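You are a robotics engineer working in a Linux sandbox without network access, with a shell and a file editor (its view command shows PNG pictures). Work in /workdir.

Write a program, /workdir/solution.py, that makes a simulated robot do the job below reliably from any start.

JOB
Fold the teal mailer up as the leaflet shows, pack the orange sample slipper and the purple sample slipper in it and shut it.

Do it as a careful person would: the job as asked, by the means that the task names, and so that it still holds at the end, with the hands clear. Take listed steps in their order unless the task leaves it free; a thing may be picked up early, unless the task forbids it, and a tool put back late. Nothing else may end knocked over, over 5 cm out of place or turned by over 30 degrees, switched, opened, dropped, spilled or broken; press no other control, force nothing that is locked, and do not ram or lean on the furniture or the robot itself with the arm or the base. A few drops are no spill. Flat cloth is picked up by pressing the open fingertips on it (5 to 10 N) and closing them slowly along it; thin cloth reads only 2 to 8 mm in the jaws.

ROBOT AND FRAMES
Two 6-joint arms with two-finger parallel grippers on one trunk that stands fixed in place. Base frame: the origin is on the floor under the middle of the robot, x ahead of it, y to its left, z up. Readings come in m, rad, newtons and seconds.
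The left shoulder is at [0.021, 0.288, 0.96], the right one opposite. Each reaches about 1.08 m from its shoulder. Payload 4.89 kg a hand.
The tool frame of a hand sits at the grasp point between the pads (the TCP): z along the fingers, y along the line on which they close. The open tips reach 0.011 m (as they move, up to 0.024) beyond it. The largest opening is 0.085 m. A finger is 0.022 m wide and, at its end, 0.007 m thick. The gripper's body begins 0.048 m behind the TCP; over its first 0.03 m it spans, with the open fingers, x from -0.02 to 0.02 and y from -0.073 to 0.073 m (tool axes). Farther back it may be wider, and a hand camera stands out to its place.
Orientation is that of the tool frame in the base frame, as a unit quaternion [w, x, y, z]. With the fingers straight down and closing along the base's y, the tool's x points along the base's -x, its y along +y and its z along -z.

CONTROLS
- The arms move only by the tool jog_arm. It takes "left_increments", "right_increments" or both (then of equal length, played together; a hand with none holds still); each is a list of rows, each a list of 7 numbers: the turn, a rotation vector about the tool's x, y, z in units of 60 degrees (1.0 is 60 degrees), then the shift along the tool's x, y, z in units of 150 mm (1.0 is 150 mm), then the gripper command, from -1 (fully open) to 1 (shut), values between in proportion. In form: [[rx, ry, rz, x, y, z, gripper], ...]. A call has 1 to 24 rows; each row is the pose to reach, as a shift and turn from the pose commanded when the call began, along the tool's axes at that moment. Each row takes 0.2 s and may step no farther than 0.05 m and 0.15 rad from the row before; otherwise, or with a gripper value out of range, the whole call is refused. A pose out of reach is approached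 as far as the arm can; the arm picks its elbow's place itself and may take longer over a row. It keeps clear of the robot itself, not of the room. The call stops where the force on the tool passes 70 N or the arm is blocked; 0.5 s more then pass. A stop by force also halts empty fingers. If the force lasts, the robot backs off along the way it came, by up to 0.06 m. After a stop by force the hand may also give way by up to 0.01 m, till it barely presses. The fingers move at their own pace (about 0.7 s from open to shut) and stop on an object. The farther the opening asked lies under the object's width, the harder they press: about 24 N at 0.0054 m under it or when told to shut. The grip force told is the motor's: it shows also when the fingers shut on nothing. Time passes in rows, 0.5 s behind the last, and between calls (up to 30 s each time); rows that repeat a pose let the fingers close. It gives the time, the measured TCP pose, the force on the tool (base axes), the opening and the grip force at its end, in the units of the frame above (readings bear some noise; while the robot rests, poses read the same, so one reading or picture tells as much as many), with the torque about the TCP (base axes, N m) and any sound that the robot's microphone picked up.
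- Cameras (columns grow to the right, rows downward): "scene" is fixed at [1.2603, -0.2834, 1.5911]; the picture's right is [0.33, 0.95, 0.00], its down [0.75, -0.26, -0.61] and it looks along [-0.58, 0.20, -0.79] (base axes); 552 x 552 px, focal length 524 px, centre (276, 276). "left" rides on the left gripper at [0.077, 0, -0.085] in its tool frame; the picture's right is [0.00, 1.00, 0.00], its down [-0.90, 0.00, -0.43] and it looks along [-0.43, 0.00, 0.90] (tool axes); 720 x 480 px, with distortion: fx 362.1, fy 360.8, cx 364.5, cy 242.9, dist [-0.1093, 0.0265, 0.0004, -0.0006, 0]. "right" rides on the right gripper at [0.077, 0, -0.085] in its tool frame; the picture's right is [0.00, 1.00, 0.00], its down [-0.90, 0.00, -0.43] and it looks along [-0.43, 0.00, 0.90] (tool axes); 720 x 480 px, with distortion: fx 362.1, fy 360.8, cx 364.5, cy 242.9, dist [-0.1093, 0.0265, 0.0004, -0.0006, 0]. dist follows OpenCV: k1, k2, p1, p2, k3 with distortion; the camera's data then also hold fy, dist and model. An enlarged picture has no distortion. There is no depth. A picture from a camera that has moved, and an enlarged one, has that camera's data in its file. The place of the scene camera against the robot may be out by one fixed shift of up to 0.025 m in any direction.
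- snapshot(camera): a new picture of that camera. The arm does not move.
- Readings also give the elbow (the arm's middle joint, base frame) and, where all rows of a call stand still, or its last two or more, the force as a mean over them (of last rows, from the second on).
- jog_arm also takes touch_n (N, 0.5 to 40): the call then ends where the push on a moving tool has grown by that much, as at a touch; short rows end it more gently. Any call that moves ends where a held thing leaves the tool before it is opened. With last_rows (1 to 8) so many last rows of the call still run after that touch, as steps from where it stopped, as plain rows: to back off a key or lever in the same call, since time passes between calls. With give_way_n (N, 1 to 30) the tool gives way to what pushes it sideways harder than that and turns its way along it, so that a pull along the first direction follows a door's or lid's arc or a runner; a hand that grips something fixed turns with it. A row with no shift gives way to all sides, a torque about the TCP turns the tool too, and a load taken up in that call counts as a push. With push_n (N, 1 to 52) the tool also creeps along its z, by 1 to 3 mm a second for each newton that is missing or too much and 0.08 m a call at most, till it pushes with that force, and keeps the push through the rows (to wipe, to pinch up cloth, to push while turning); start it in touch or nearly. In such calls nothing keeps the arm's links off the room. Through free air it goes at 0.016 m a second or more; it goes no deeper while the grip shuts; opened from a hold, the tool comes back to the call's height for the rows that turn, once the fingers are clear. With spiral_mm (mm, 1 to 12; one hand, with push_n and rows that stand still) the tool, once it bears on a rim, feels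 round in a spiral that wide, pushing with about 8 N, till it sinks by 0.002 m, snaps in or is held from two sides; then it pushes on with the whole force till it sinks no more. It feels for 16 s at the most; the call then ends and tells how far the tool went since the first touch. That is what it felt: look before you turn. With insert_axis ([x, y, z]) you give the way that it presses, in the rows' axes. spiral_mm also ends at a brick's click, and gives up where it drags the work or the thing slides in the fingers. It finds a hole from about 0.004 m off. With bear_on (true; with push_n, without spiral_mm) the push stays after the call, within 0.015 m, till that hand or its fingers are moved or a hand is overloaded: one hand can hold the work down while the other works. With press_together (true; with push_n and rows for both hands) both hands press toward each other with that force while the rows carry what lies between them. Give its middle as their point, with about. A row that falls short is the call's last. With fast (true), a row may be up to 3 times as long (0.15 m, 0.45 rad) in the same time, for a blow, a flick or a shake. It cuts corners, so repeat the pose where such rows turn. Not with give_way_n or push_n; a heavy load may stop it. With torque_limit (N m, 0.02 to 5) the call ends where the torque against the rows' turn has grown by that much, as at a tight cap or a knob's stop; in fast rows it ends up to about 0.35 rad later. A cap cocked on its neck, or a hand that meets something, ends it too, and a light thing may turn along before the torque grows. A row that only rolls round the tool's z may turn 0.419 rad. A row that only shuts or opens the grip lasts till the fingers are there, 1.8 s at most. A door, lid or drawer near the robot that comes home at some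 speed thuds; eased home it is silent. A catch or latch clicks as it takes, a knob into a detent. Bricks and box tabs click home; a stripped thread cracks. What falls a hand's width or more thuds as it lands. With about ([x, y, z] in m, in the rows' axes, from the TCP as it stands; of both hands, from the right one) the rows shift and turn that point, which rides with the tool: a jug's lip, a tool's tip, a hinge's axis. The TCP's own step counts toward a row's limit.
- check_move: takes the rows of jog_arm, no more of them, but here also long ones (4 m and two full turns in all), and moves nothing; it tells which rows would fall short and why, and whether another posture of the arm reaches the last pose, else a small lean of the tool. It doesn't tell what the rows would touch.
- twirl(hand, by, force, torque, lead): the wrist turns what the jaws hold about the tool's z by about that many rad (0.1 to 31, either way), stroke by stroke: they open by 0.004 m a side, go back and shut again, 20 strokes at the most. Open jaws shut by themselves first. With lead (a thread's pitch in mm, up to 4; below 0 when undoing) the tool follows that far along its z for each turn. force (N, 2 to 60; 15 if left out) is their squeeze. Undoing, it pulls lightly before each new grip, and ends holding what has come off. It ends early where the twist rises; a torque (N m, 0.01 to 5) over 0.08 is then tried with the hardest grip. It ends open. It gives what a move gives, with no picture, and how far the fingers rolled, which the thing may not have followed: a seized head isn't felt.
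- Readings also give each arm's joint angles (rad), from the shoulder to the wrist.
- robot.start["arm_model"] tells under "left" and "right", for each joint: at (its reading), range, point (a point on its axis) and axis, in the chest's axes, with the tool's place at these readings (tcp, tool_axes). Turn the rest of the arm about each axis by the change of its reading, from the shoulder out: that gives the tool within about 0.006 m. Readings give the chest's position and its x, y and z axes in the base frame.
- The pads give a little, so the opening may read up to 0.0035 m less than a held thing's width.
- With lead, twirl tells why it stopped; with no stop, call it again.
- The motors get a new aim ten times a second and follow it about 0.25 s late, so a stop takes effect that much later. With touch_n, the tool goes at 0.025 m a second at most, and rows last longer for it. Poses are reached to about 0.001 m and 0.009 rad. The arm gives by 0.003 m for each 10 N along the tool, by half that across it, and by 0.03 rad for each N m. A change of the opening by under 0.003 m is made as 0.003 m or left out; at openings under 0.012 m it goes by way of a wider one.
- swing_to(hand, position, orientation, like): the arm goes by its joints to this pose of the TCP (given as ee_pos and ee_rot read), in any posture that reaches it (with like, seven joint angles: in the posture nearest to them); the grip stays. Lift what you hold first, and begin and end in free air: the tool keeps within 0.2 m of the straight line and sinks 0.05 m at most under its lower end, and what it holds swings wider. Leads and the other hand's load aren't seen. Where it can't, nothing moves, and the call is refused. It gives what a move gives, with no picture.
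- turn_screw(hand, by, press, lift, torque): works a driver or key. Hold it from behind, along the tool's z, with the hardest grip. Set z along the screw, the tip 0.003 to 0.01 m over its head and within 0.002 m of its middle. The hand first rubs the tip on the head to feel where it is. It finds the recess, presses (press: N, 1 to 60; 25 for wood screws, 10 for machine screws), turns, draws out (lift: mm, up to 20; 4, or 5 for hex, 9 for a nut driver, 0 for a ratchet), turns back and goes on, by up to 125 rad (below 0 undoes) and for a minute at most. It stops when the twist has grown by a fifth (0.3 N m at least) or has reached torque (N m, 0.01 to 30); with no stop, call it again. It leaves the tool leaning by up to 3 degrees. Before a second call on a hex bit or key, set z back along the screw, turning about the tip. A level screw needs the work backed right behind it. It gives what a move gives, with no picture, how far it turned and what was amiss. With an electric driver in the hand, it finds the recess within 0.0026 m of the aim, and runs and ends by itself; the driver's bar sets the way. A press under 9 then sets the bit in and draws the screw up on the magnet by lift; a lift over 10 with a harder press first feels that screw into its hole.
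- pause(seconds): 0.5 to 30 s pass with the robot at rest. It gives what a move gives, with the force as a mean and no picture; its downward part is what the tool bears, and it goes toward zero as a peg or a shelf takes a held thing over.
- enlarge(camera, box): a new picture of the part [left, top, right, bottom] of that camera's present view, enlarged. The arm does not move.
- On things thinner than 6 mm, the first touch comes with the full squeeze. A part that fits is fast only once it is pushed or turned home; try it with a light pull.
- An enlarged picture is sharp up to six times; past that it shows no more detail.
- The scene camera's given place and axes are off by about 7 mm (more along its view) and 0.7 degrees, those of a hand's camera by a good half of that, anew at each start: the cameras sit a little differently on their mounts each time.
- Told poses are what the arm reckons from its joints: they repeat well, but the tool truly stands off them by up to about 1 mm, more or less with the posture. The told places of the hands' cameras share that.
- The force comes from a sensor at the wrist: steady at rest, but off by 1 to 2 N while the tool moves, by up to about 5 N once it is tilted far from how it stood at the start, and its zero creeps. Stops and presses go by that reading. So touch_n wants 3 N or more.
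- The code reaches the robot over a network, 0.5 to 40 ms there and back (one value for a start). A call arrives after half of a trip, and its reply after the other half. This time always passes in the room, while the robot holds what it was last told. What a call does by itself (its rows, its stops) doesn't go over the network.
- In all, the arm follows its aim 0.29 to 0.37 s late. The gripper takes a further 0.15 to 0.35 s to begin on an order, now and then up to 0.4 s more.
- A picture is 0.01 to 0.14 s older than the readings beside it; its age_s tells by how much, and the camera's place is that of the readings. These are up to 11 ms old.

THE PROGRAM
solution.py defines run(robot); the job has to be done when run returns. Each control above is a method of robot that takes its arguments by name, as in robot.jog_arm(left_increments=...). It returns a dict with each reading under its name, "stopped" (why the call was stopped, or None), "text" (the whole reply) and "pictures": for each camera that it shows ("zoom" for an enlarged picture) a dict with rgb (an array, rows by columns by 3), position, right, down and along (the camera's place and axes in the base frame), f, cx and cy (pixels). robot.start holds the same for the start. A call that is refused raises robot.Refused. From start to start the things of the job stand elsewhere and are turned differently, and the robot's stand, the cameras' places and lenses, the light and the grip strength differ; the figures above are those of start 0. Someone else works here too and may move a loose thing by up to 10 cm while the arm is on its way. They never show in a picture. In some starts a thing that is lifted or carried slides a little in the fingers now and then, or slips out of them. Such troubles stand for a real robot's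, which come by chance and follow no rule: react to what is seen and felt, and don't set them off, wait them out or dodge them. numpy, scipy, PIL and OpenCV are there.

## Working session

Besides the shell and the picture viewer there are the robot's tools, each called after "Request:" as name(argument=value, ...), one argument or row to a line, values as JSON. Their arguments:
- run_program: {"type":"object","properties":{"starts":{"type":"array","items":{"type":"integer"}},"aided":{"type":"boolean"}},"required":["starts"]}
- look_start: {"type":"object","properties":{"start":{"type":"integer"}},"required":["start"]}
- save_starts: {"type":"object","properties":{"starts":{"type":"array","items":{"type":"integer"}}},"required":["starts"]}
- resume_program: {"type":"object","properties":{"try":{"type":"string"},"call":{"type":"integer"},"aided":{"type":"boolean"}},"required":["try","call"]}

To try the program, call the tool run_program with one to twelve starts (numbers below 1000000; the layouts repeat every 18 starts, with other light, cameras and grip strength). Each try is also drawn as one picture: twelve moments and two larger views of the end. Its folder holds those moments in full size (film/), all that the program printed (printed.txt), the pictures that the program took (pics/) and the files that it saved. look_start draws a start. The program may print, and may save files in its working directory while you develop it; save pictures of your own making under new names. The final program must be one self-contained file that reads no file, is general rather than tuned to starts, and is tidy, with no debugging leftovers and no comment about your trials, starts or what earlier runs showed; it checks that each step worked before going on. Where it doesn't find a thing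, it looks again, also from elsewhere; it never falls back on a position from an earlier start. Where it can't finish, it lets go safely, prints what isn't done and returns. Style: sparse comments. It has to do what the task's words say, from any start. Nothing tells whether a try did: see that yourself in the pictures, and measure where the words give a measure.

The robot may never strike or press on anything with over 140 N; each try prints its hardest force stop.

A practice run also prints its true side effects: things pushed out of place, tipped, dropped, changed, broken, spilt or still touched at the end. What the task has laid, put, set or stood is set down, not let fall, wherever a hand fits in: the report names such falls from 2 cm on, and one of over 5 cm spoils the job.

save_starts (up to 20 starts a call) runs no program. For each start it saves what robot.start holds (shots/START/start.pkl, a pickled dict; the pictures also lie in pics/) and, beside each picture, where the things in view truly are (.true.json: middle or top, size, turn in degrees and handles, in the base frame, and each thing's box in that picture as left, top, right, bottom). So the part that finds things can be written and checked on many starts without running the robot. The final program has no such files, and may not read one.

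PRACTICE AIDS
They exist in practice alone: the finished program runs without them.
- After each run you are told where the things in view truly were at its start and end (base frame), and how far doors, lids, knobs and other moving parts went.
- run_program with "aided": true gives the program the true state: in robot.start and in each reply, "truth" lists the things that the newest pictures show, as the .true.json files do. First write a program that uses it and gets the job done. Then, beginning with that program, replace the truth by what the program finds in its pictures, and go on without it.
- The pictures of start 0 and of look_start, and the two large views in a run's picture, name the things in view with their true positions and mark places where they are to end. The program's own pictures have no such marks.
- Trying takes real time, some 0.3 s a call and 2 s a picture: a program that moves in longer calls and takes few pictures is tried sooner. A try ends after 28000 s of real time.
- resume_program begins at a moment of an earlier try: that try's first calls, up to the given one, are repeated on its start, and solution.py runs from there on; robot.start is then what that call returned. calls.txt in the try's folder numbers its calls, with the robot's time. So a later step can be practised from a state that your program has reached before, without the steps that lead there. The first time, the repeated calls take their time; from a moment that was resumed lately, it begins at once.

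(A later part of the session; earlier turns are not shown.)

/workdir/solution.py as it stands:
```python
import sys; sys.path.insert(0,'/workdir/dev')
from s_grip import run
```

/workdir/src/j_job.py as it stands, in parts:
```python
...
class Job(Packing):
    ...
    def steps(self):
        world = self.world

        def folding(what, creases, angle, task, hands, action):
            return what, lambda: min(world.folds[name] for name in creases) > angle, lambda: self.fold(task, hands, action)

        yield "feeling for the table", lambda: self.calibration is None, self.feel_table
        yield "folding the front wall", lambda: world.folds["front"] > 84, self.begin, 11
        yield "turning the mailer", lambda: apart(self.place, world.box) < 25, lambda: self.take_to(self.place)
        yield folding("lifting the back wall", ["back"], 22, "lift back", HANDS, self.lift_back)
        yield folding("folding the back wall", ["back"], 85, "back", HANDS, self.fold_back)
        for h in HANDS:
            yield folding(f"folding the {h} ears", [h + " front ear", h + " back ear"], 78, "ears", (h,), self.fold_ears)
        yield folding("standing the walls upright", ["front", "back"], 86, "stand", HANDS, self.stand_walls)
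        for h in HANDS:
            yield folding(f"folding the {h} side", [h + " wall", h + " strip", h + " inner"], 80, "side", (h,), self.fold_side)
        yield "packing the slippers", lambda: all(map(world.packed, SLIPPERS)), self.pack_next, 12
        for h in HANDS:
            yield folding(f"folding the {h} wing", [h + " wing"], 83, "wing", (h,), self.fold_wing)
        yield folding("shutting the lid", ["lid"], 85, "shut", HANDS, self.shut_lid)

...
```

```bash
cd /workdir && cat src/f_sight.py dev/aided.py dev/build.py dev/l.sh dev/d.sh
```

```text
from e_fit import *


LOOKOUTS = ((400, 230), (560, 300), (330, 170))
PAD_GIVE = 0.5


class Sight(Motion):
    """Keeps the world up to date from pictures."""

    def __init__(self, robot):
        super().__init__(robot)
        self.cameras = {name: Camera(picture, *((3, 0.3) if name in HANDS else (12, 0.6)))
                        for name, picture in robot.start["pictures"].items()}
        self.scene = self.calibration = self.last_seen = None

    def eye_at(self, place, camera, lean):
        """The open hand with its camera at this place, leaning to the camera's side."""
        p = pose([0, 0, 0], camera, lean, camera, 85)
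        return moved(p, place - tool_axes(p) @ [77, 0, -85 - finger_length(85)])

    def vantage(self, h):
        """Where a hand rests while it is not needed: out of the way and with the mailer in view."""
        target = apply(self.world.box, [0, 20, 60])
        away = bearing(self.arms[h].base - target)
        poses = np.array([
            self.eye_at(target + far * (heading(a) * cos(rise) + UP * sin(rise)), a, 78 - rise)
            for rises in ((50, 58, 66), (74, 82)) for far in (470, 420) for rise in rises
            for a in away + SIGN[h] * np.array([15, 0, 30, -15, 45])])
        return poses[np.argmax(np.minimum(self.ease(h, poses), 20))]

    def withdraw(self, h):
        goal = self.vantage(h)
        if length(goal[:3] - self.aim[h][:3]) > 20 or abs(wrap(goal[5] - self.aim[h][5])) > 10:
            self.give_room(h, goal)
            self.travel(h, goal)

    def give_room(self, h, path):
        """Takes the other hand, which must be idle, further off if it is in this one's way."""
        g, balls = OTHER[h], self.arms[h].solve(path)[2]
        if gap_between(self.arms[g].solve(self.aim[g])[2], balls) > 25:
            return
        poses = np.array([pose([x, -SIGN[g] * y, self.world.table + z], 180, width=85)
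                          for z in (340, 460) for y in (330, 430, 540) for x in (400, 300)])
        room = np.minimum(self.ease(g, poses) * 3, [gap_between(b, balls) for b in self.arms[g].solve(poses)[2]])
        self.travel(g, poses[np.argmax(np.minimum(room, 50))])

    def highest_first(self):
        return sorted(HANDS, key=lambda h: -self.aim[h][2])

    def withdraw_both(self):
        for h in self.highest_first():
            self.withdraw(h)

    def view(self, camera, around=None):
        """A new picture; with points given, one enlarged round them."""
        if around is None:
            picture = self.call("snapshot", camera=camera)["pictures"][camera]
        else:
            pixels, size = self.scene.project(around), np.array(self.scene.layers["teal"].shape[::-1])
            half = np.clip(np.ptp(pixels, axis=0).max() / 2 + 25, 80, size.min() / 2)
            middle = np.clip((pixels.min(0) + pixels.max(0)) / 2, half, size - half)
            box = np.r_[middle - half, middle + half].astype(int).tolist()
            picture = self.call("enlarge", camera=camera, box=box)["pictures"]["zoom"]
        balls = np.vstack([self.arms[h].solve(self.measured(h))[2][0] for h in HANDS])
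        mount = frame(np.array(picture["position"]) * 1000, self.tool(camera)[:3, :3] if camera in HANDS else np.eye(3))
        return View(picture, self.cameras[camera], mount, balls)

    def masked(self, views):
        return [view.without([leaflet_face(self.world.leaflet)]) for view in views]

    def views(self, around=None):
        """A picture from each camera, as the hands stand now."""
        if around is None:
            around = apply(self.world.box, card_outline(self.world.folds))
        return self.masked([self.view(h) for h in HANDS] + [self.view("scene", around)])

    def overview(self, x, y):
        """Raises both hands well over the things on the table and takes a picture with each camera."""
        high = self.arms["left"].base[2] + 220
        goals = {h: pose([x, -SIGN[h] * y, high], 180, 8, 180, 85) for h in self.highest_first()}
        if self.world.corner is None:
            self.play({h: [np.r_[self.aim[h][:2], high, self.aim[h][3:]], goals[h]] for h in HANDS}, rest=1)
        else:
            for h, goal in goals.items():
                self.give_room(h, goal)
                self.travel(h, goal)
        self.scene = self.view("scene")
        return [self.scene] + [self.view(h) for h in HANDS]

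    def round_trip(self):
        """Pictures of the mailer from all sides, with each wrist turned a different way every time."""
        target, views = apply(self.world.box, [0, 70, 0]), []
        for h in HANDS:
            away = bearing(self.arms[h].base - target)
            for turned in (-80, 80):
                poses = np.array([self.eye_at(target + UP * 470 + heading(away) * back + heading(a) * 110, a, 0)
                                  for back in range(40, 401, 60) for a in away + turned * np.array([1, 0.7])])
                room = self.ease(h, poses)
                if room.max() > 15:
                    goal = poses[np.argmax(room > 15)]
                    self.give_room(h, goal)
                    self.travel(h, goal)
                    views.append(self.view(h))
            self.withdraw(h)
        return self.masked(views) + self.views()

    def survey(self, lookout):
        """Finds the things, and learns from the flat blank how the cameras sit."""
        world, wide = self.world, self.overview(*lookout)
        box, match = max((find_blank(wide, level) for level in range(620, 861, 20)), key=lambda found: found[1])
        leaflet, likeness = find_leaflet(wide, box)
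        if match < 0.6 or likeness < 0.25:
            raise Trouble("the mailer and the leaflet do not show")
        world.box, world.leaflet, world.corner = box, leaflet, find_table(wide, leaflet)
        fit = MailerFit(self.masked(wide) + self.round_trip(), box, world.folds)
        if not fit.refine((30, 20, 12, 8, 5, 3, 3), 1e-3, 30, self.cameras.values()).sound:
            raise Trouble("the pictures of the mailer do not agree")
        world.box, world.leaflet = fit.box, find_leaflet(wide, fit.box)[0]
        world.corner = find_table(wide, world.leaflet)
        self.find_slippers(fit.views)
        self.calibration, self.last_seen = fit, (fit.box, fit.folds)

    def feel_table(self):
        """Touches the flat blank lightly. The table's height, found that way, completes the calibration."""
        spots = [(h, carried(self.world.box, pose([0, y, CARD + 12], camera)))
                 for y in (58, 170) for h in HANDS for camera in range(0, 360, 90)]
        h, p = max(spots, key=lambda spot: min(self.ease(*spot)[0], 100))
        self.give_room(h, p)
        self.travel(h, p)
        self.confirm()
        if not self.shift(h, -UP * 24, step=3, touch_n=5):
            raise Trouble("the table is not where it was seen")
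        self.shift(h, -UP * 4, rest=1)
        fit, self.calibration = self.calibration, None
        rise = frame(UP * (self.measured(h)[2] - CARD + PAD_GIVE - self.world.table))
        fit.box, self.world.box = rise @ fit.box, rise @ self.world.box
        self.last_seen = self.world.box, fit.folds
        self.go(h, p)
        fit.refine((5, 3, 3), 1e-3, 1e-3, self.cameras.values())

    def find_slipper(self, name, views):
        """Where a slipper is: where it was if that place is hidden, and None if it is plainly gone from there."""
        world, last = self.world, self.world.slippers.get(name)
        fit = SlipperFit(views, name, (world.box if last is None else last)[:3, 3])
        overlap, found = fit.best([] if last is None else [last])
        for rise, within, gain in ((0, 900, 0), (35, 170, 0.05), (68, 170, 0.05)):
            if overlap < 0.68:
                places = [np.r_[p[:2], world.table + rise] for p in fit.patches(world.table + rise)
                          if world.support(p) > -30 and length((p - world.box[:3, 3])[:2]) < within]
                match = fit.best(fit.near(places))
                if match[0] > overlap + gain:
                    overlap, found = match
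        return found if overlap > 0.52 else None if last is None or fit.shown(last) else last

    def find_slippers(self, views):
        found = {name: self.find_slipper(name, views) for name in SLIPPERS}
        self.world.slippers = {name: T for name, T in found.items() if T is not None}
        return len(self.world.slippers) == len(SLIPPERS)

    def look(self):
        """Finds the mailer, its folds and the slippers anew, from more places if need be."""
        world, sound = self.world, True
        guesses = [(world.box, dict(world.folds)), self.last_seen]
        for _ in range(3):
            self.withdraw_both()
            views, thorough = self.views() if sound else self.round_trip(), not sound
            fit = track_mailer(views, guesses)
            sound, shifted, guesses[0] = fit.sound, apart(fit.box, world.box), (fit.box, guesses[0][1])
            if fit.support > 0.5:
                world.move_box(fit.box)
                world.folds.update(fit.folds)
                self.last_seen = fit.box, fit.folds
                if (sound or thorough) and shifted < 70:
                    break
        else:
            raise Trouble("the mailer cannot be made out")
        if world.folds["lid"] > 45 and len(world.slippers) == len(SLIPPERS) or self.find_slippers(views):
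            return
        if not any(self.find_slippers(self.masked(self.overview(*lookout))) for lookout in LOOKOUTS):
            raise Trouble("a slipper cannot be found")
        self.withdraw_both()

    def confirm(self):
        """Makes sure, from where the hands stand, that the mailer has not been moved since the last look."""
        fit = MailerFit(self.views(), self.world.box, self.world.folds).refine()
        if fit.seen.sum() > 60 and (fit.support < 0.45 or apart(fit.box, self.world.box) > 8):
            raise Trouble("the mailer has been moved")
import sys,os,pickle,copy,traceback,time; sys.path.insert(0,'/workdir/dev')
from devtools import *
from j_job import *
import e_fit,f_sight
cv2.setNumThreads(1)
SH={v:c for k,(v,c) in NAMES.items()}
def state(W): return copy.deepcopy(W.__dict__)
class Recorded(Logged):
    """keeps pictures, readings and truth as a dataset; the truth is only logged"""
    def __init__(s,robot):
        super().__init__(robot); s.shots=[]; s.k=0; s.lastpos={}; s.note(robot.start)
        s.dir='/workdir/data/'+os.path.basename(os.getcwd()); os.makedirs(s.dir,exist_ok=True); pickle.dump(dict(robot.start),open(s.dir+'/start.pkl','wb'))
    def note(s,r):
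        super().note(r)
        for n,t in s.fresh.items():
            if 'teal mailer ' not in n:
                c=np.r_[np.array(t.get('centre',t.get('top')))*1000,t.get('yaw') or 0]
                if n in s.lastpos and length((c-s.lastpos[n])[:3])>8: log('   MOVED',n,s.lastpos[n],'->',c,'tilt',t.get('tilt'))
                s.lastpos[n]=c
    def call(s,name,**k):
        r=super().call(name,**k)
        if name in('snapshot','enlarge'):
            p=dict(next(iter(r['pictures'].values()))); p['rgb']=cv2.imencode('.jpg',p['rgb'],[cv2.IMWRITE_JPEG_QUALITY,95,cv2.IMWRITE_JPEG_SAMPLING_FACTOR,cv2.IMWRITE_JPEG_SAMPLING_FACTOR_444])[1].tobytes()
            s.shots.append({'n':s.n,'name':name,'camera':k['camera'],'picture':p,'reading':{a:b for a,b in s.reading.items() if a not in('pictures','text','truth','arm_model')},'truth':s.fresh})
        return r
    def true_now(s):
        T={}
        for shot in s.shots[-3:]: T.update(shot['truth'])
        return T
    def report(s,kind):
        T,W=s.true_now(),s.world; B=true_box(T); o=f'{kind}{s.k} ({W.box[0,3]:.0f},{W.box[1,3]:.0f},{W.box[2,3]:.1f},{yaw_of(W.box):.0f})'
        if B is not None: d=np.linalg.inv(B)@W.box; o+=f' err {d[:2,3]} {yaw_of(d):.1f}'
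        if FITS: o+=f' sup {FITS[-1][0]:.2f}/{FITS[-1][1]}'+(f' x{len(FITS)}' if len(FITS)>1 else '')
        for k,(v,c) in NAMES.items():
            t=T.get('teal mailer '+k,s.seen.get('teal mailer '+k,{})).get('now',W.folds[v])
            if max(abs(W.folds[v]),abs(t))>2.5: o+=f' {c}:{W.folds[v]:.0f}'+(f'/{t:.0f}' if abs(t-W.folds[v])>2.5 else '')
        for c in SLIPPERS:
            t=T.get(c+' sample slipper')
            if c not in W.slippers: o+=f' NO {c}'
            elif t: d=np.linalg.inv(true_slipper(t))@W.slippers[c]; o+=f' {c[0]}{d[:3,3].round()}{yaw_of(d):.0f}' if apart(d,np.eye(4))>9 else ''
        log(o)
    def mark(s,kind,before):
        pickle.dump({'kind':kind,'shots':s.shots,'before':before,'after':state(s.world),'seats':{k:c.seat for k,c in s.cameras.items()},'n':s.n,'aim':dict(s.aim),
            'job':{k:getattr(s,k) for k in ('todo','place','first_place','last_seen')}},open(f'{s.dir}/{s.k}.pkl','wb')); s.shots=[]; s.k+=1; FITS.clear()
FITS=[]
_refine=MailerFit.refine
def refine(self,*a,**k):
    _refine(self,*a,**k); FITS.append((self.support,self.seen.sum(),self.box)); return self
MailerFit.refine=refine
_track=f_sight.track_mailer
def track(*a):
    f=_track(*a); FITS.append((f.support,f.seen.sum(),f.box)); FITS.pop(0); return f
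f_sight.track_mailer=track
class Watched(Recorded,Job):
    def survey(s,*a):
        try: super().survey(*a)
        finally:
            s.report('SURVEY')
            if 'mailer leaflet' in s.seen and s.world.leaflet is not None: log('leaflet err',round(apart(true_leaflet(s.seen['mailer leaflet']),s.world.leaflet)),'corner',s.world.corner[:2,3],round(yaw_of(s.world.corner)))
            s.mark('survey',None)
    def look(s):
        before=state(s.world)
        try: super().look()
        finally: s.report('LOOK'); s.mark('look',before)
    def confirm(s):
        before=state(s.world)
        try: super().confirm()
        finally:
            B=true_box(s.true_now()); log(f'confirm{s.k} sup {FITS[-1][0]:.2f}/{FITS[-1][1]} apart {apart(FITS[-1][2],before["box"]):.1f}',*([] if B is None else [f'true {apart(B,before["box"]):.1f}'])); s.mark('confirm',before)
    def take(s,name,h,grip):
        before=state(s.world); log('take',name,h,grip)
        try: super().take(name,h,grip)
        finally: s.report('take'); s.mark('take',before)
    def bring(s,name,h,grip,goal):
        before=state(s.world); g=super().bring(name,h,grip,goal); t=s.true_now().get(name+' sample slipper')
        log(f'bring{s.k} planned',grip[[0,1,2,5]],'seen',g[[0,1,2,5]],*(['true',carried(np.linalg.inv(true_slipper(t)),s.aim[h])[[0,1,2,5]],t['tilt']] if t else [])); before['goal']=goal; s.mark('bring',before); return g
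    def attempt(s,what,action):
        def logged():
            if what!='looking': log('STEP',what,'at call',s.n)
            try: action()
            except Exception as e: log('TROUBLE',what,repr(e),*[f.name for f in traceback.extract_tb(e.__traceback__)[2:]]); raise
        return super().attempt(what,logged)
def run(robot,cls=Watched):
    b=cls(robot)
    try: u=b.work(); log('UNDONE' if u else 'DONE',u[:1],f'cpu {time.process_time():.0f}'); print(u[:1] or 'done')
    except Exception as e: log('FAILED',traceback.format_exc()); print('failed',repr(e))
# build.py [dev]: solution.py = the parts in src/ joined, or the logging stub
import glob,re,sys
if sys.argv[1:]: s="import sys; sys.path.insert(0,'/workdir/dev')\nfrom %s import run\n"%('aided' if sys.argv[1]=='dev' else sys.argv[1])
else: s='\n\n\n'.join(re.sub(r'^from [a-j]_\w+ import \*\n','',open(f).read()).strip('\n') for f in sorted(glob.glob('/workdir/src/?_*.py')))+'\n'
open('/workdir/solution.py','w').write(s)
#!/bin/bash
# l.sh RUN START [from call] [to call] [exclude regex]: a run's log; angles are shown only where they changed
python3 - "$@" <<'P'
import sys,glob,re
a=sys.argv[1:]+['']*5
f=sorted(glob.glob(f'/workdir/runs/{int(a[0]):03d}_start{a[1]}')+glob.glob(f'/workdir/runs/{int(a[0]):03d}_start{a[1]}_*'))[-1]+'/log.txt'
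lo,hi=int(a[2] or 0),int(a[3] or 9999); ex=a[4] or 'travel<|view<|^truth'
last={}; box=''; n=0
for l in open(f):
    l=re.sub(r' +',' ',l.rstrip()).replace('[ ','[').replace('. ',' ').replace('.]',']').replace(' ]',']').replace('<_run_code','').replace('<logged','').replace('<<lambda>','')
    m=re.match(r'#(\d+)',l)
    if m: n=int(m.group(1))
    if not lo<=n<=hi or re.search(ex,l) and 'STOP' not in l and 'reach' not in l or re.match(r' (File|~|\^)',l): continue
    def sub(m):
        k,v=m.group(1),int(m.group(2))
        if k in last and abs(last[k]-v)<2: return ''
        last[k]=v; return m.group(0)
    l=re.sub(r' (F|B|Lid|Tk|[lr](?:fe|be|O|T|I|W))=(-?\d+)',sub,l)
    l=re.sub(r'^(#\d+ \w+)<\w+',r'\1',l)
    m=re.search(r' \| BOX.*?tilt \S+',l)
    if m:
        if m.group(0)==box: l=l.replace(box,'')
        box=m.group(0)
    print(l[:400].replace(' tilt 0',''))
P
#!/bin/bash
# dry runs on two processors
cd /workdir/dev; export OMP_NUM_THREADS=1 OPENBLAS_NUM_THREADS=1
echo ${@:-$(seq 0 17)} | tr ' ' '\n' | xargs -P2 -I{} sh -c 'python3 dry2.py {} > /tmp/dry{}.txt 2>&1'
for i in ${@:-$(seq 0 17)}; do grep -v '\^\^\|~~\|^    \|^Traceback' /tmp/dry$i.txt | sed 's/File "\/workdir\/[a-z]*\///' | cut -c1-420; done
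```

```bash
cd /workdir && for s in 20 21 23 24 26 28; do echo == $s; grep -E 'STEP|TROUBLE' runs/051_start$s/log.txt | sed 's/STEP //' | cut -c1-110 | tr '\n' ';' | sed 's/folding the //g; s/at call /@/g' | cut -c1-1500; echo; done
```

```text
== 20
finding the things @0;feeling for the table @17;front wall @28;TROUBLE front wall Trouble('the flap slipped off the finger') fold_front lift_edge;front wall @52;turning the mailer @89;lifting the back wall @101;TROUBLE lifting the back wall Trouble('the flap slipped off the finger') fold lift_back lift_edge;lifting the back wall @126;back wall @161;left ears @186;right ears @205;standing the walls upright @224;left side @242;right side @293;packing the slippers @346;packing the slippers @367;left wing @388;right wing @405;shutting the lid @423;

== 21
finding the things @0;feeling for the table @18;front wall @29;front wall @49;front wall @64;turning the mailer @98;lifting the back wall @111;back wall @149;left ears @175;right ears @195;standing the walls upright @215;left side @232;right side @284;packing the slippers @336;TROUBLE packing the slippers Trouble('a move was stopped (stopped in row 3 (right hand): the held thing left t;packing the slippers @359;left wing @380;right wing @397;shutting the lid @415;

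== 23
finding the things @0;feeling for the table @17;front wall @28;TROUBLE front wall Trouble('the slipper has been moved') clear_away set_aside move_slipper take ta;front wall @38;TROUBLE front wall Trouble('a move was stopped (stopped in row 2 (left hand): the held thing left ;front wall @52;TROUBLE front wall Trouble('a move was stopped (stopped in row 2 (left hand): the held thing left ;front wall @66;TROUBLE front wall Trouble('a move was stopped (stopped in row 2 (left hand): the held thing left ;front wall @80;TROUBLE front wall Trouble('a move was stopped (stopped in row 2 (left hand): the held thing left ;front wall @94;TROUBLE front wall Trouble('a move was stopped (stopped in row 2 (left hand): the held thing left ;front wall @108;TROUBLE front wall Trouble('a move was stopped (stopped in row 2 (left hand): the held thing left ;front wall @122;TROUBLE front wall Trouble('a move was stopped (stopped in row 2 (left hand): the held thing left ;front wall @136;TROUBLE front wall Trouble('a move was stopped (stopped in row 2 (left hand): the held thing left ;front wall @150;TROUBLE front wall Trouble('a move was stopped (stopped in row 2 (left hand): the held thing left ;front wall @164;TROUBLE front wall Trouble('a move was stopped (stopped in row 2 (left hand): the held thing left ;

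== 24
finding the things @0;feeling for the table @17;front wall @29;front wall @49;front wall @63;turning the mailer @99;lifting the back wall @111;TROUBLE lifting the back wall Trouble('the flap slipped off the finger') fold lift_back lift_edge;lifting the back wall @140;back wall @175;left ears @201;right ears @221;standing the walls upright @242;left side @259;right side @310;packing the slippers @363;TROUBLE packing the slippers Trouble('a move was stopped (stopped in row 5 (right hand): the held thing left t;packing the slippers @376;TROUBLE packing the slippers Trouble('a move was stopped (stopped in row 2 (right hand): the held thing left t;packing the slippers @390;packing the slippers @410;packing the slippers @430;TROUBLE packing the slippers Trouble('a move was stopped (stopped in row 14 (left hand): the held thing left t;packing the slippers @443;left wing @465;right wing @482;shutting the lid @500;

== 26
finding the things @0;feeling for the table @18;front wall @30;front wall @52;front wall @66;turning the mailer @102;lifting the back wall @115;TROUBLE lifting the back wall Trouble('the flap slipped off the finger') fold lift_back lift_edge;lifting the back wall @141;back wall @175;left ears @201;right ears @221;standing the walls upright @240;left side @257;right side @309;packing the slippers @362;TROUBLE packing the slippers Trouble('a move was stopped (stopped in row 17 (right hand): the held thing left ;TROUBLE looking Trouble('a slipper cannot be found') look;TROUBLE looking Trouble('a slipper cannot be found') look;TROUBLE looking Trouble('a slipper cannot be found') look;

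== 28
finding the things @0;feeling for the table @17;front wall @30;front wall @45;TROUBLE front wall Trouble('the flap slipped off the finger') fold_front lift_edge;front wall @67;TROUBLE front wall Trouble('the flap slipped off the finger') fold_front lift_edge;front wall @92;TROUBLE front wall Trouble('the flap slipped off the finger') fold_front lift_edge;front wall @116;turning the mailer @150;lifting the back wall @164;TROUBLE lifting the back wall Trouble('the flap slipped off the finger') fold lift_back lift_edge;lifting the back wall @192;TROUBLE lifting the back wall Trouble('the flap slipped off the finger') fold lift_back lift_edge;lifting the back wall @218;TROUBLE lifting the back wall Trouble('the flap slipped off the finger') fold lift_back lift_edge;lifting the back wall @246;TROUBLE lifting the back wall Trouble('the flap slipped off the finger') fold lift_back lift_edge;lifting the back wall @270;back wall @307;left ears @333;right ears @353;standing the walls upright @372;left side @393;TROUBLE left side Trouble('a move was stopped (stopped in row 4 (right hand): the force on the too;left side @434;right side @467;packing the slippers @519;TROUBLE packing the slippers Trouble('a move was stopped (stopped in row 2 (right hand): the held thing left t;packing the slippers @533;TROUBLE packing the slippers Trouble('a move was stopped (stopped in row 2 (right hand): the held thing left t;packing the slippers @555;TROUBLE packing the slippers Trouble('a move was stop
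```

```bash
cd /workdir && cat dev/devtools.py | cut -c1-260
```

```text
import sys,inspect; sys.path.insert(0,'/workdir/src')
from a_geometry import *
np.set_printoptions(precision=1,suppress=True,linewidth=200)
LOG=None
def log(*a):
    global LOG
    LOG=LOG or open('log.txt','a'); print(*a,file=LOG); LOG.flush()
NAMES={'front wall':('front','F'),'back wall':('back','B'),'lid':('lid','Lid'),'tuck flap':('tuck','Tk')}
for s in ('left','right'):
    for k,v,c in (('front ear','front ear','fe'),('back ear','back ear','be'),('outer wall','wall','O'),('wall top','strip','T'),('inner wall','inner','I'),('lid wing','wing','W')): NAMES[f'{s} {k}']=(f'{s} {v}',s[0]+c)
def true_box(T):
    A=[];C=[]
    for n,p in (('',(0,0)),(' front wall',(0,-67.6)),(' back wall',(0,67.6)),(' left outer wall',(-100.5,0)),(' right outer wall',(100.5,0))):
        t=T.get('teal mailer'+n)
        if t: A.append(p); C.append(np.array(t['pivot' if n else 'centre'][:2])*1000)
    if not A: return None
    A=np.array(A,float);C=np.array(C); a=A-A.mean(0); c=C-C.mean(0)
    y=T['teal mailer']['yaw'] if 'teal mailer' in T else None
    if len(A)>1:
        y2=np.degrees(np.arctan2((a[:,0]*c[:,1]-a[:,1]*c[:,0]).sum(),(a*c).sum())); y=y2 if y is None else y+np.clip(wrap(y2-y),-0.4,0.4)*(len(A)>2)
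    if y is None: return None
    return placed(*(C.mean(0)-turn(UP,y)[:2,:2]@A.mean(0)),739.5,y)
def true_leaflet(t):
    return placed(*(np.array(t['centre'][:2])*1000-96.5*heading(t['yaw']+90)[:2]),739.5,t['yaw'])
def true_slipper(t):
    return placed(*(np.array(t['centre'][:2])*1000),t['centre'][2]*1000-21.5,t['yaw']+90)
class Logged:
    n=0; fresh={}; seen=None
    def note(s,r):
        if s.seen is None: s.seen={}
        s.fresh={t['name']:t for t in r.get('truth',[])}; s.seen.update(s.fresh)
    def angles(s):
        o=' '.join(f"{c}={s.fresh['teal mailer '+k]['now']:.0f}" for k,(v,c) in NAMES.items() if 'teal mailer '+k in s.fresh and abs(s.fresh['teal mailer '+k]['now'])>1.5)
        m=s.fresh.get('teal mailer')
        if m:
            c=apply(np.linalg.inv(s.world.box),np.array(m['centre'])*1000); dy=wrap(m['yaw']-yaw_of(s.world.box))
            if length(c[:2])>1.2 or abs(dy)>0.9 or m['tilt']: o+=f" | BOX {c} {dy:.1f} tilt {m['tilt']}"
        return o
    def call(s,name,**k):
        r=super().call(name,**k); s.n+=1; s.note(r)
        who=[f.function for f in inspect.stack(0)[1:8] if f.function not in ('play','go','shift','call','run','<module>','attempt','_run_code','_run_module_as_main')][:2]
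        o=f"#{s.n} {'<'.join(who)} "
        if name=='jog_arm':
            Bi=np.linalg.inv(s.world.box)
            for h in HANDS:
                f=Bi[:3,:3]@s.force(h)
                if h+'_increments' in k: o+=f"{h[0].upper()}{apply(Bi,s.measured(h)[:3])} f{f} w{s.width(h):.0f} "
                elif length(f)>4: o+=f"({h[0]} f{f.round()}) "
            extra=[l for l in r['text'].split('\n') if not any(l.startswith(p) for p in ("stopped in","stops so far","t:",'left_','right_','chest','left joints allow','right joints allow'))]
            log(o+s.angles(),('STOP '+r['stopped'][:90]) if r['stopped'] else '',*extra)
        else: log(o+name,k.get('camera',''),s.angles())
        return r
    def truth(s,snap=True):
        if snap: s.call('snapshot',camera='scene')
        W=s.world; B=true_box(s.fresh)
        if B is not None: W.box=B
        for k,(v,c) in NAMES.items():
            if 'teal mailer '+k in s.seen: W.folds[v]=s.seen['teal mailer '+k]['now']
        if 'mailer leaflet' in s.seen: W.leaflet=true_leaflet(s.seen['mailer leaflet'])
        for c in ('orange','purple'):
            if c+' sample slipper' in s.seen: W.slippers[c]=true_slipper(s.seen[c+' sample slipper'])
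        log('truth',W.box[:2,3],round(yaw_of(W.box),1))
    def zoom(s,p,half,c='scene'):
        pic=s.robot.start['pictures'].get(c) or s.call('snapshot',camera=c)['pictures'][c]
        d=apply(s.world.box,p)/1000-pic['position']; z=d@pic['along']
        u=pic['cx']+pic['f']*(d@pic['right'])/z; v=pic['cy']+pic['f']*(d@pic['down'])/z; e=half/1000*pic['f']/z
        H,W=pic['rgb'].shape[:2]; u=np.clip(u,e,W-e); v=np.clip(v,e,H-e)
        s.call('enlarge',camera=c,box=[int(u-e),int(v-e),int(u+e),int(v+e)])
```

```bash
cd /workdir && dev/l.sh 51 20 28 80 'travel<|view<|^truth|^confirm' | cut -c1-170; echo; dev/l.sh 51 28 45 138 'travel<|view<|^truth|^confirm|press|come_free' | cut -c1-150
```

```text
LOOK2 (733,81,739.9,28) err [0.5 0.2] -0.1 sup 0.99/615 x2 o[120 -955 0]67
STEP folding the front wall at call 28
#33 nudge L[-14.8 35 4] f[-4 4.2 21.3] w0
#34 nudge L[-14.8 34.9 3.8] f[-3.3 3.4 38.1] w0
#35 nudge L[-14.8 35 3.8] f[-2.3 0.8 43.1] w0
#37 bite (l f[-2 1 43]) R[24.9 -149.9 -1] f[-0.9 0.2 1.8] w0
#38 bite (l f[-2 1 43]) R[24.9 -147.6 -1] f[-0.2 -1.8 2.7] w0
#39 bite (l f[-2 1 43]) R[24.8 -145.8 -1] f[-0 -1.8 2.6] w0
#40 bite (l f[-2 1 43]) R[25.7 -144 -0.9] f[-0.8 -1.6 2.6] w0
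#41 bite (l f[-2 1 43]) R[25.7 -143.7 -0.9] f[0.6 -3.3 2.5] w0
#42 bite (l f[-2 1 43]) R[25.7 -143.8 -0.8] f[-0.6 -7.6 2.4] w0
#43 bite (l f[-2 1 43]) R[25.6 -143.6 -1] f[0.9 -12.4 2.1] w0
#44 bite (l f[-2 2 43]) R[25.6 -143.6 -0.9] f[-0.4 -16.4 1.9] w0
#45 lift_edge (l f[-2 2 43]) R[25.2 -127.1 31.4] f[0.4 -0 0.2] w0 F=8
TROUBLE folding the front wall Trouble('the flap slipped off the finger') fold_front lift_edge
#46 come_free (l f[-2 2 43]) R[25.8 -126.7 60.8] f[-0.3 0.1 -0.6] w0
#47 come_free L[-18.6 39.5 32.4] f[0.5 -0.3 -0.6] w0 | BOX [-1.5 1.9 2.1] -0.1
LOOK4 (731,82,739.9,28) err [0.1 0.4] -0.1 sup 0.99/611 F:8 o[160 -903 0]-143
STEP folding the front wall at call 52
#57 nudge L[-15.2 34.1 3.7] f[-3 4.6 23.1] w0
#58 nudge L[-15.2 34 3.6] f[-4.7 4.8 38.9] w0
#59 nudge L[-15.2 34.1 3.6] f[-1 1.5 44] w0
#61 bite (l f[-0 1 44]) R[25 -150 6.7] f[0 0.2 -0.4] w0
#62 bite (l f[-1 1 44]) R[24.4 -146.3 6.3] f[-0.1 0.9 -0.3] w0
#63 bite (l f[-1 1 44]) R[24.9 -145.4 6.3] f[-0.3 0.5 -0.3] w0
#64 bite (l f[-1 2 44]) R[24.3 -144 6.1] f[-0.3 0.4 -0.1] w0
#65 bite (l f[-1 2 44]) R[24.2 -143.2 6.1] f[-0.8 -2.8 -0.3] w0
#66 bite (l f[-1 2 44]) R[24.3 -143 6.5] f[-0.6 -8.2 0.2] w0
#67 bite (l f[-1 2 44]) R[24.6 -142.5 7] f[-2.4 -12 0.8] w0
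#68 bite (l f[-1 2 44]) R[24.6 -142.3 7.1] f[-0.1 -13.3 1.2] w0
#69 lift_edge (l f[-1 3 44]) R[24.8 -133.9 31.9] f[-0.5 -13.8 3.4] w0 F=33
#70 lift_edge (l f[-1 3 44]) R[24.9 -115.9 46.6] f[1.1 -6.5 2.4] w0 F=56
#71 nudge (l f[-1 4 44]) R[24.6 -157.7 45] f[0.4 0.7 -0.1] w0 F=24
#73 overfold (l f[-0 4 44]) R[29.4 -46.5 40.6] f[0.2 -1.5 2.7] w0 F=129
#74 overfold (l f[0 4 44]) R[29.7 -36.6 31] f[-1.4 -6.7 9.2] w0 F=143 lfe=-18 rfe=-18
#75 overfold (l f[0 4 43]) R[29.4 -33.4 26.3] f[-2.1 -7.1 14.9] w0 F=149 lfe=-34 rfe=-34
#76 overfold (l f[-0 3 44]) R[29.6 -29.7 19.2] f[-2.1 -1.7 10.2] w0 F=158 lfe=-67 rfe=-67
#77 overfold (l f[1 4 43]) R[29.7 -28.8 17.2] f[-3 -3.3 15.2] w0 F=160 lfe=-75 rfe=-75
#78 overfold (l f[1 3 43]) R[29.7 -28.6 16.2] f[-5.3 -4.1 21.6] w0 lfe=-78 rfe=-78
#79 overfold (l f[1 4 43]) R[29.6 -28.3 15.8] f[-8.5 -6.1 29] w0 F=162
#80 overfold (l f[2 3 42]) R[29.7 -28.2 15.4] f[-10.2 -4.3 34.9] w0

LOOK4 (652,-112,740.3,-89) err [0.5 0.1] 0.0 sup 0.98/661
STEP folding the front wall at call 45
#54 bite (l f[-0 -1 41]) R[25 -149.8 -0.4] f[-0.8 -0.5 2.5] w0
#55 bite (l f[0 -1 41]) R[25 -145.9 -0.3] f[0.6 1.1 1.9] w0
#56 bite (l f[0 -1 41]) R[24.9 -145.3 -0.4] f[0.4 -1.2 1.8] w0
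#57 bite (l f[0 -0 40]) R[25.5 -143.1 -0.3] f[-0.6 -4.7 1.9] w0
#58 bite (l f[0 -0 41]) R[25.5 -143 -0.3] f[0.1 -10.9 3.6] w0
#59 bite (l f[0 0 41]) R[25.4 -143.1 -0.2] f[-0.5 -13.7 5.3] w0
#60 lift_edge (l f[0 -0 41]) R[25.1 -127.2 32.9] f[0.6 -0.3 -0.5] w0
TROUBLE folding the front wall Trouble('the flap slipped off the finger') fold_front lift_edge
LOOK6 (652,-111,740.3,-89) err [0.5 0.2] -0.1 sup 0.99/659
STEP folding the front wall at call 67
#78 bite (l f[-0 -1 44]) R[24.9 -150.4 -0.1] f[0.4 0.1 2.6] w0
#79 bite (l f[-0 -2 44]) R[24.8 -146.7 -0.5] f[-0.6 0.7 1] w0
#80 bite (l f[-1 -1 44]) R[24.8 -145.9 -0.2] f[-0.2 -0.6 0.8] w0
#81 bite (l f[-0 -1 44]) R[24.8 -143.4 -0.2] f[0.1 -0.6 1.7] w0
#82 bite (l f[-0 -1 44]) R[24.7 -143 -0.2] f[0.2 -1.7 1.9] w0
#83 bite (l f[0 -1 43]) R[24.6 -143.2 -0.1] f[0.7 -9.4 4.3] w0
#84 bite (l f[0 -1 43]) R[24.6 -143.2 -0.1] f[0.4 -13.4 5.2] w0
#85 lift_edge (l f[0 -0 43]) R[24.5 -127.7 32.3] f[0.2 0.6 -0.2] w0
TROUBLE folding the front wall Trouble('the flap slipped off the finger') fold_front lift_edge
LOOK8 (652,-109,740.3,-88) err [0.1 -0.1] -0.0 sup 0.98/658
STEP folding the front wall at call 92
#101 bite (l f[0 -0 42]) R[25.3 -150 -0.4] f[0.7 0.6 5.1] w0
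#102 bite (l f[0 -1 42]) R[25.4 -146.2 -0.2] f[-0.7 0.4 1.6] w0
#103 bite (l f[0 -1 42]) R[25.2 -145.2 -0.2] f[0.3 -0.4 2] w0
#104 bite (l f[0 -1 42]) R[25.5 -143.7 -0.5] f[0.6 -0.3 1.3] w0
#105 bite (l f[1 -1 42]) R[25.2 -142.7 -0.4] f[0.2 -1.4 2] w0
#106 bite (l f[1 -0 41]) R[25.2 -142.7 -0.4] f[0.4 -6.1 3.2] w0
#107 bite (l f[1 0 41]) R[25.2 -142.6 -0.3] f[0.2 -13.3 6] w0
#108 bite (l f[1 0 41]) R[25.3 -142.8 -0.4] f[0.8 -17.3 6.8] w0
#109 lift_edge (l f[-0 1 41]) R[25.2 -126.4 32.7] f[0.6 0.4 -1] w0 | BOX [-0.1 1.4 0.7] 0.4
TROUBLE folding the front wall Trouble('the flap slipped off the finger') fold_front lift_edge
LOOK10 (652,-108,740.3,-88) err [0.3 0.3] -0.1 sup 0.99/659
STEP folding the front wall at call 116
#125 bite (l f[-0 -1 41]) R[25 -149.6 -0.2] f[-1.7 0.8 4.5] w0
#126 bite (l f[0 -2 41]) R[24.8 -146.2 -0.4] f[-0.3 1.7 1.8] w0
#127 bite (l f[0 -1 40]) R[24.7 -145.9 -0.4] f[-0.2 -0.9 1.7] w0
#128 bite (l f[-0 -1 40]) R[25.3 -142.8 -0.3] f[-0.3 -1.8 2] w0
#129 bite (l f[0 -1 40]) R[25.3 -142.8 -0.2] f[-0.2 -9.5 4.3] w0
#130 bite (l f[0 -0 40]) R[25.3 -142.8 -0.2] f[1.6 -11.9 5.4] w0
#131 bite (l f[0 -0 40]) R[25.3 -142.8 -0.2] f[2.1 -15.7 6.1] w0
#132 lift_edge (l f[1 1 39]) R[26.1 -134.1 32.2] f[4.6 -17.5 4.5] w0 F=30
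#133 lift_edge (l f[1 1 39]) R[25.8 -118.7 50.6] f[3.6 -14.4 11.6] w0 F=51
#134 nudge (l f[0 0 40]) R[25 -159.1 47.8] f[0.5 0.7 -0.1] w0 F=22
#136 overfold (l f[0 0 41]) R[29.7 -45.9 40.5] f[0.3 -1.3 4] w0 F=129
#137 overfold (l f[1 1 40]) R[29.5 -35.6 29.9] f[0.5 -6.9 10.8] w0 F=145 lfe=-21 rfe=-21
#138 overfold (l f[1 1 40]) R[29.7 -31.8 24.3] f[1.1 -7.4 15] w0 F=152 lfe=-45 rfe=-45
```

```bash
cd /workdir && X='travel<|view<|^truth|^confirm|press|come_free|let_go'; dev/l.sh 51 28 164 305 "$X" | sed -E 's/\([lr] f\[[^]]*\]\) //; s/lift_edge/le/' | cut -c1-130
```

```text
LOOK13 (506,20,740.3,-90) err [0.6 0.4] -0.1 sup 0.98/764 F:90 lfe:-41 rfe:-41
STEP lifting the back wall at call 164
#174 bite R[129.7 261.8 -0.2] f[0.4 -1.1 5.2] w0 F=90 lfe=-42 rfe=-42
#175 bite R[128.9 259.4 -0.1] f[-0.4 2.8 2.7] w0
#176 bite R[128.7 257.7 -0.2] f[0.8 2.7 3.2] w0
#177 bite R[128.4 257.3 -0.2] f[1 2.5 3.3] w0
#178 bite R[128.1 255.5 -0.4] f[0.6 2.7 3.2] w0
#179 bite R[128 255.4 -0.4] f[3.1 5.1 2.6] w0
#180 bite R[128 255.4 -0.3] f[2.8 8.9 1.4] w0
#181 le R[128.1 255.2 7.5] f[1.3 8 -0.6] w0 B=2
#182 le R[128 254.2 19.8] f[3.2 4.5 -0.9] w0 B=4 Lid=3 rW=2
#183 le R[127.6 252.3 32.1] f[1.8 7.3 -0.5] w0 B=6 Lid=6 rW=4
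#184 le R[127.5 249.4 44] f[1.9 6.4 -0.4] w0 B=8 Lid=8
#185 le R[126.9 243.7 58.3] f[0.1 1.2 -1.1] w0
TROUBLE lifting the back wall Trouble('the flap slipped off the finger') fold lift_back le
LOOK15 (503,21,740.3,-91) err [0.5 0.4] -0.2 sup 0.98/754 F:90 lfe:-41 lT:-3/-0 lW:3/0 rfe:-41 rT:-3/-0 rI:3/-0
STEP lifting the back wall at call 192
#201 bite R[129.6 262.2 -0.3] f[0.4 1.1 3.3] w0
#202 bite R[128.4 259.4 -0.2] f[0.1 2.1 2.1] w0
#203 bite R[128.1 257.6 -0.2] f[-0.7 1.6 2.1] w0
#204 bite R[127.5 256.7 -0.2] f[1.2 2.1 1.4] w0
#205 bite R[127.1 255.6 -0.4] f[-0.2 3.5 1.1] w0
#206 bite R[127.1 255.6 -0.3] f[-0.1 6 0.5] w0
#207 le R[127.5 255.2 8.9] f[0.3 6.6 -1] w0 B=2
#208 le R[127.6 254.2 20] f[1.5 5.1 -1] w0 B=4 Lid=3 rW=2
#209 le R[127.6 252.3 32] f[2 4.5 -0.6] w0 B=6 Lid=6 rW=4
#210 le R[127.3 249.7 45] f[1 5.9 -0.7] w0 B=9
#211 le R[126.8 243.6 59.4] f[0.1 0.7 -0.7] w0
TROUBLE lifting the back wall Trouble('the flap slipped off the finger') fold lift_back le
LOOK17 (501,23,740.3,-91) err [0.4 0.3] -0.1 sup 0.99/751 F:90 lfe:-41 lI:3/-0 rfe:-41 rT:-3/-0 rI:4/-0
STEP lifting the back wall at call 218
#228 bite R[130.1 260.9 0] f[-0.2 0.8 3.2] w0
#229 bite R[129.1 258.6 -0.2] f[1.1 1.8 3.3] w0
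#230 bite R[128.4 257.2 0] f[1.1 2.7 2.9] w0
#231 bite R[128.2 257 0] f[1.6 2.6 3] w0
#232 bite R[127.8 255.7 -0.2] f[1.3 3.2 3.1] w0
#233 bite R[127.8 255.7 -0.2] f[1.7 7.3 2.2] w0
#234 le R[127.8 255.7 8] f[1.9 4.2 -0.8] w0 B=2
#235 le R[127.8 254.2 19.8] f[2.2 7.1 -0.1] w0 B=4 Lid=4 rW=2
#236 le R[128 252.4 32.2] f[2.6 4 -0.9] w0 B=6 Lid=6
#237 le R[127.9 249.2 45.1] f[2 7.3 -0.4] w0 B=9 Lid=8 rW=5
#238 le R[127.6 243.4 58.5] f[0.4 0.5 -0.9] w0
TROUBLE lifting the back wall Trouble('the flap slipped off the finger') fold lift_back le
LOOK19 (500,23,740.3,-91) err [0.8 0.6] 0.1 sup 0.98/753 F:90 lfe:-41 lT:-3/-0 lI:3/-0 rfe:-42 rT:-4/-0 rI:4/-0
STEP lifting the back wall at call 246
#255 bite R[130.1 260.1 -0.2] f[0.1 2.1 1.8] w0
#256 bite R[128.6 256.6 -0.2] f[0.3 2.2 1.7] w0
#257 bite R[128 255.7 -0.3] f[0.8 1.7 1.4] w0
#258 bite R[128.2 255.4 -0.3] f[0.6 6.2 1.5] w0
#259 le R[128.6 255.3 8.5] f[0.3 6.1 -1] w0 B=2
#260 le R[128.2 253.8 20.3] f[1.6 5 -0.9] w0 B=4 Lid=3 rW=2
#261 le R[128.1 252.2 32.8] f[1.1 3.5 -1] w0 B=7 Lid=5 rW=4
#262 le R[128 248.6 44.7] f[-0 1.7 -1.1] w0
#263 le R[127.8 242.6 58.1] f[-0.3 1 -0.7] w0
TROUBLE lifting the back wall Trouble('the flap slipped off the finger') fold lift_back le
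LOOK21 (498,24,740.3,-91) err [0.5 0.6] -0.3 sup 0.98/740 F:90 lfe:-41 lT:-3/-0 lI:3/-0 rfe:-41 rT:-4/-0 rI:4/-0
STEP lifting the back wall at call 270
#280 bite R[130.2 261.8 -0.2] f[1 -0.6 4] w0
#281 bite R[128.7 258.7 -0.1] f[0.2 2.1 1.3] w0
#282 bite R[128.1 257.6 -0.1] f[0.4 1.8 1.4] w0
#283 bite R[128.3 255.8 0.1] f[0.4 2.2 1.2] w0
#284 bite R[128.1 255.4 0.1] f[1.8 4.3 1.3] w0
#285 bite R[128 255.3 0.1] f[3 6.3 0.7] w0
#286 le R[128 255.2 8.4] f[1.6 4 -0.8] w0 B=2
#287 le R[127.9 254.3 20.6] f[1.8 4.9 -1.3] w0 B=4 rW=2
#288 le R[127.8 252.1 32.8] f[1.1 6 -0.9] w0 B=7
#289 le R[127.7 249.1 44.7] f[2.6 5.3 -0.4] w0 B=9 Lid=8 rW=5
#290 le R[127.5 244.3 59.2] f[2 4.2 -0.7] w0 B=12 Lid=10
#291 le R[127.6 238.4 73.2] f[1.4 5.2 -1.2] w0 B=15 Lid=13 rW=8
#292 le R[127.8 229.8 88.8] f[1.5 5.5 -0.5] w0 B=20
#293 le R[127.8 217.2 106.8] f[1.7 6.4 0.4] w0 B=27 Lid=15 rW=10
#294 le R[127.7 200.8 124.3] f[2.1 5.2 0.9] w0 B=35
#295 le R[127.8 179.3 140.4] f[2.1 4 -0.3] w0 B=44
#296 le R[127.5 152.8 155] f[0.5 3.2 -1.8] w0 B=56 Lid=11
#297 le R[127.3 124.3 163.5] f[1.3 3.1 -1.1] w0 B=66
#298 le R[127.3 94.5 167.5] f[-0 2.9 -0.9] w0 B=77 rW=8
#299 lift_back R[127.8 231.7 76.6] f[0.1 0.3 -0.3] w0 B=30
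#300 nudge R[136 255.9 76.2] f[0.4 0.7 -0.6] w0
```

```bash
cd /workdir
X='view<|^truth|bite|lift_edge'; dev/l.sh 51 28 393 467 "$X" | cut -c1-210
```

```text
LOOK31 (498,24,740.3,-90) err [-0.4 0.4] 0.0 sup 0.97/754 F:90 B:93 lfe:88 lbe:93 rfe:90 rbe:87
STEP folding the left side at call 393
#394 travel R[40.9 4.8 14.4] f[-0.8 1.5 -0.4] w0 F=90 B=92 lfe=87 lbe=92 rfe=89 rbe=87
confirm32 sup 0.96/461 apart 0.9 true 1.2
#398 nudge R[40.2 5 4.3] f[2.3 -1.3 15] w0
#399 nudge R[40.1 5 4.2] f[2 -2.5 30.7] w0
#400 nudge R[40.2 5 4.3] f[-2.1 1.6 26.7] w0
#417 raise_side L[-146.2 -40 105.8] f[-4.3 -1.1 0.7] w0 (r f[3 2 28]) B=84 lO=52 lT=34 lI=10 lW=4 | BOX [2.2 -0.7 0.7] 0.1
#418 raise_side L[-194.2 -12.6 93.1] f[-0.1 -0.1 1.1] w0 (r f[3 2 28]) lO=37 lT=22 lI=4
#419 nudge L[-243.7 -11.7 92.8] f[0.7 -0.3 0.1] w0 (r f[3 1 28]) Lid=-2 lT=15
#420 travel L[-261.9 -0.1 38.1] f[0.2 -0.2 1] w56 (r f[3 2 27]) lO=22
#421 nudge R[42.4 5 4.6] f[1.5 5.8 13] w0
#422 roll_side L[-101.5 0.4 82.1] f[-0.4 -1.9 1.4] w79 (r f[1 6 13]) lfe=90 lO=90 lT=36 lI=10
#423 roll_side L[-78.7 0.2 61.1] f[-0.1 -0.7 1.6] w57 (r f[2 6 13]) lT=74 lI=12
#424 roll_side L[-83.6 0.2 15.4] f[1.4 0 2.4] w46 (r f[3 4 14]) B=86 lbe=90 lT=98 lI=50
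#425 roll_side L[-87.5 0 13.4] f[2.1 -0.1 0.2] w30 (r f[2 3 13]) lI=62 | BOX [1.2 -0.7 0.7] 0.1
#426 roll_side L[-90.3 0.3 15.1] f[-1 -1.6 2.3] w9 (r f[3 3 15]) lT=70 lI=110 | BOX [7.2 -0.6 1.7] 0.1 STOP stopped in row 4 (right hand): the force on the tool passed its limit at 70 N (the reading
TROUBLE folding the left side Trouble('a move was stopped (stopped in row 4 (right hand): the force on the tool passed its limit at 70 N (the readings are from after the stop); the commanded pose is now the mea
#427 come_free L[-90.1 0.1 14.4] f[0.2 -0.1 0.5] w25 lT=78 lI=102 | BOX [7.2 -0.6 0.7] 0.1
#428 come_free L[-90 -0 42.5] f[0 -0.8 0.1] w25
#429 come_free R[45.4 0.8 33.2] f[-0 0.6 -0.6] w0
#430 travel L[-155.6 -87.9 370.8] f[1.2 -0.7 -0.4] w85
#431 travel R[162.1 -78.1 371] f[0.2 2.6 -0.4] w85
LOOK33 (498,17,740.3,-90) err [0.4 1] -0.2 sup 0.94/757 x12 F:90 B:88 Lid:-4 lfe:86/90 lbe:85/90 lO:92 lT:35/78 lI:70/101 lW:4 rfe:90 rbe:88 rI:3/-0
STEP folding the left side at call 434
#435 travel R[40.3 5.3 13] f[0.6 1.3 0.3] w0
confirm34 sup 0.92/485 apart 2.6 true 1.8
#439 nudge R[40.5 5.6 4.4] f[1.3 -1.4 16.7] w0
#440 nudge R[40.4 5.6 4.3] f[3.1 -1.3 33] w0
#441 nudge R[40.5 5.6 4.4] f[-0.7 -0.1 29.8] w0
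#442 travel L[-261.5 -1.3 38] f[-0.8 -0.7 0.3] w55 (r f[0 2 27])
#443 nudge R[40.4 5.7 4.6] f[-0.9 4.8 13.1] w0
#444 roll_side L[-100.4 -0.5 82] f[0.5 -0.5 -0.6] w78 (r f[-1 5 14]) lI=100
#445 roll_side L[-78.5 -0.3 60.8] f[0.4 -0.7 0.2] w57 (r f[-1 4 14])
#446 roll_side L[-83 0.5 15.4] f[0.4 -0.8 0.6] w45 (r f[-1 4 13])
#447 roll_side L[-87.7 0.9 14.5] f[-2.1 0.2 0.7] w30 (r f[-1 5 14])
#448 roll_side L[-91.8 0.5 14] f[-11.7 -0.6 1.1] w9 (r f[6 1 14]) lT=80 | BOX [5.7 -0.9 0.7] 0.2 heard: click, click
#449 roll_side L[-94.7 -0.1 14.1] f[9.6 0.6 -0.1] w13 (r f[-6 1 15]) lT=78 lI=102 | BOX [1.7 -0.9 1.7] 0.2
#450 roll_side L[-95.6 0.4 14.3] f[1.1 -1 0.3] w9 (r f[-3 2 12]) lT=80
#451 roll_side L[-96.1 0.6 14.4] f[8 -1.2 0.8] w11 (r f[-5 1 13]) lT=78
#452 roll_side L[-95.8 0 14.3] f[-0.5 0.4 -0.1] w9 (r f[-3 1 13]) | BOX [1.7 -0.9 0.7] 0.2
#453 roll_side L[-96.2 -0 14.1] f[5.2 2.5 0.4] w10 (r f[-3 1 14])
#454 roll_side L[-96.2 0.2 13.9] f[-0.9 -2 -0.1] w9 (r f[-3 2 10]) lT=80 | BOX [1.7 -0.9 1.7] 0.2
#455 roll_side L[-96 -0.6 14.4] f[0.6 -0.3 0] w14 (r f[-2 1 13]) B=88 lI=100 | BOX [1.7 -0.9 0.7] 0.2
#456 roll_side L[-95.2 -0.2 14.4] f[0.6 -0.1 -0.3] w17 (r f[-2 1 13])
#457 roll_side L[-96 0.3 14.4] f[0.1 0.1 -0.1] w30 (r f[-2 1 13])
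#458 nudge L[-96.1 -0.2 69.4] f[0.1 0.3 0.2] w30 (r f[-2 1 12])
#459 fold_side L[-96.6 -0.1 80.7] f[-0.2 0.2 -0.2] w0 (r f[-2 1 13])
#460 fold_side L[-95.5 -0.9 67.3] f[0.1 -5.1 17.5] w0 (r f[-3 2 12]) lT=85 lI=94
#461 fold_side L[-96.7 -0.5 79.9] f[0.2 0.7 -0.2] w0 (r f[-2 1 13])
#462 let_go R[41 4.5 16.7] f[-0.1 1.8 -0.3] w0
#463 travel L[-156.1 -86.3 371.5] f[0.6 -0.5 -0.5] w85
#464 travel R[161.6 -79.5 371] f[0.3 3.3 0.2] w85
LOOK35 (497,15,740.3,-90) err [0.7 0.7] -0.4 sup 0.94/764 F:90 B:89 Lid:-3 lfe:86/90 lbe:85/90 lO:91 lT:90/85 lI:90/94 lW:4 rfe:90 rbe:88 rI:3/-0
STEP folding the right side at call 467
```

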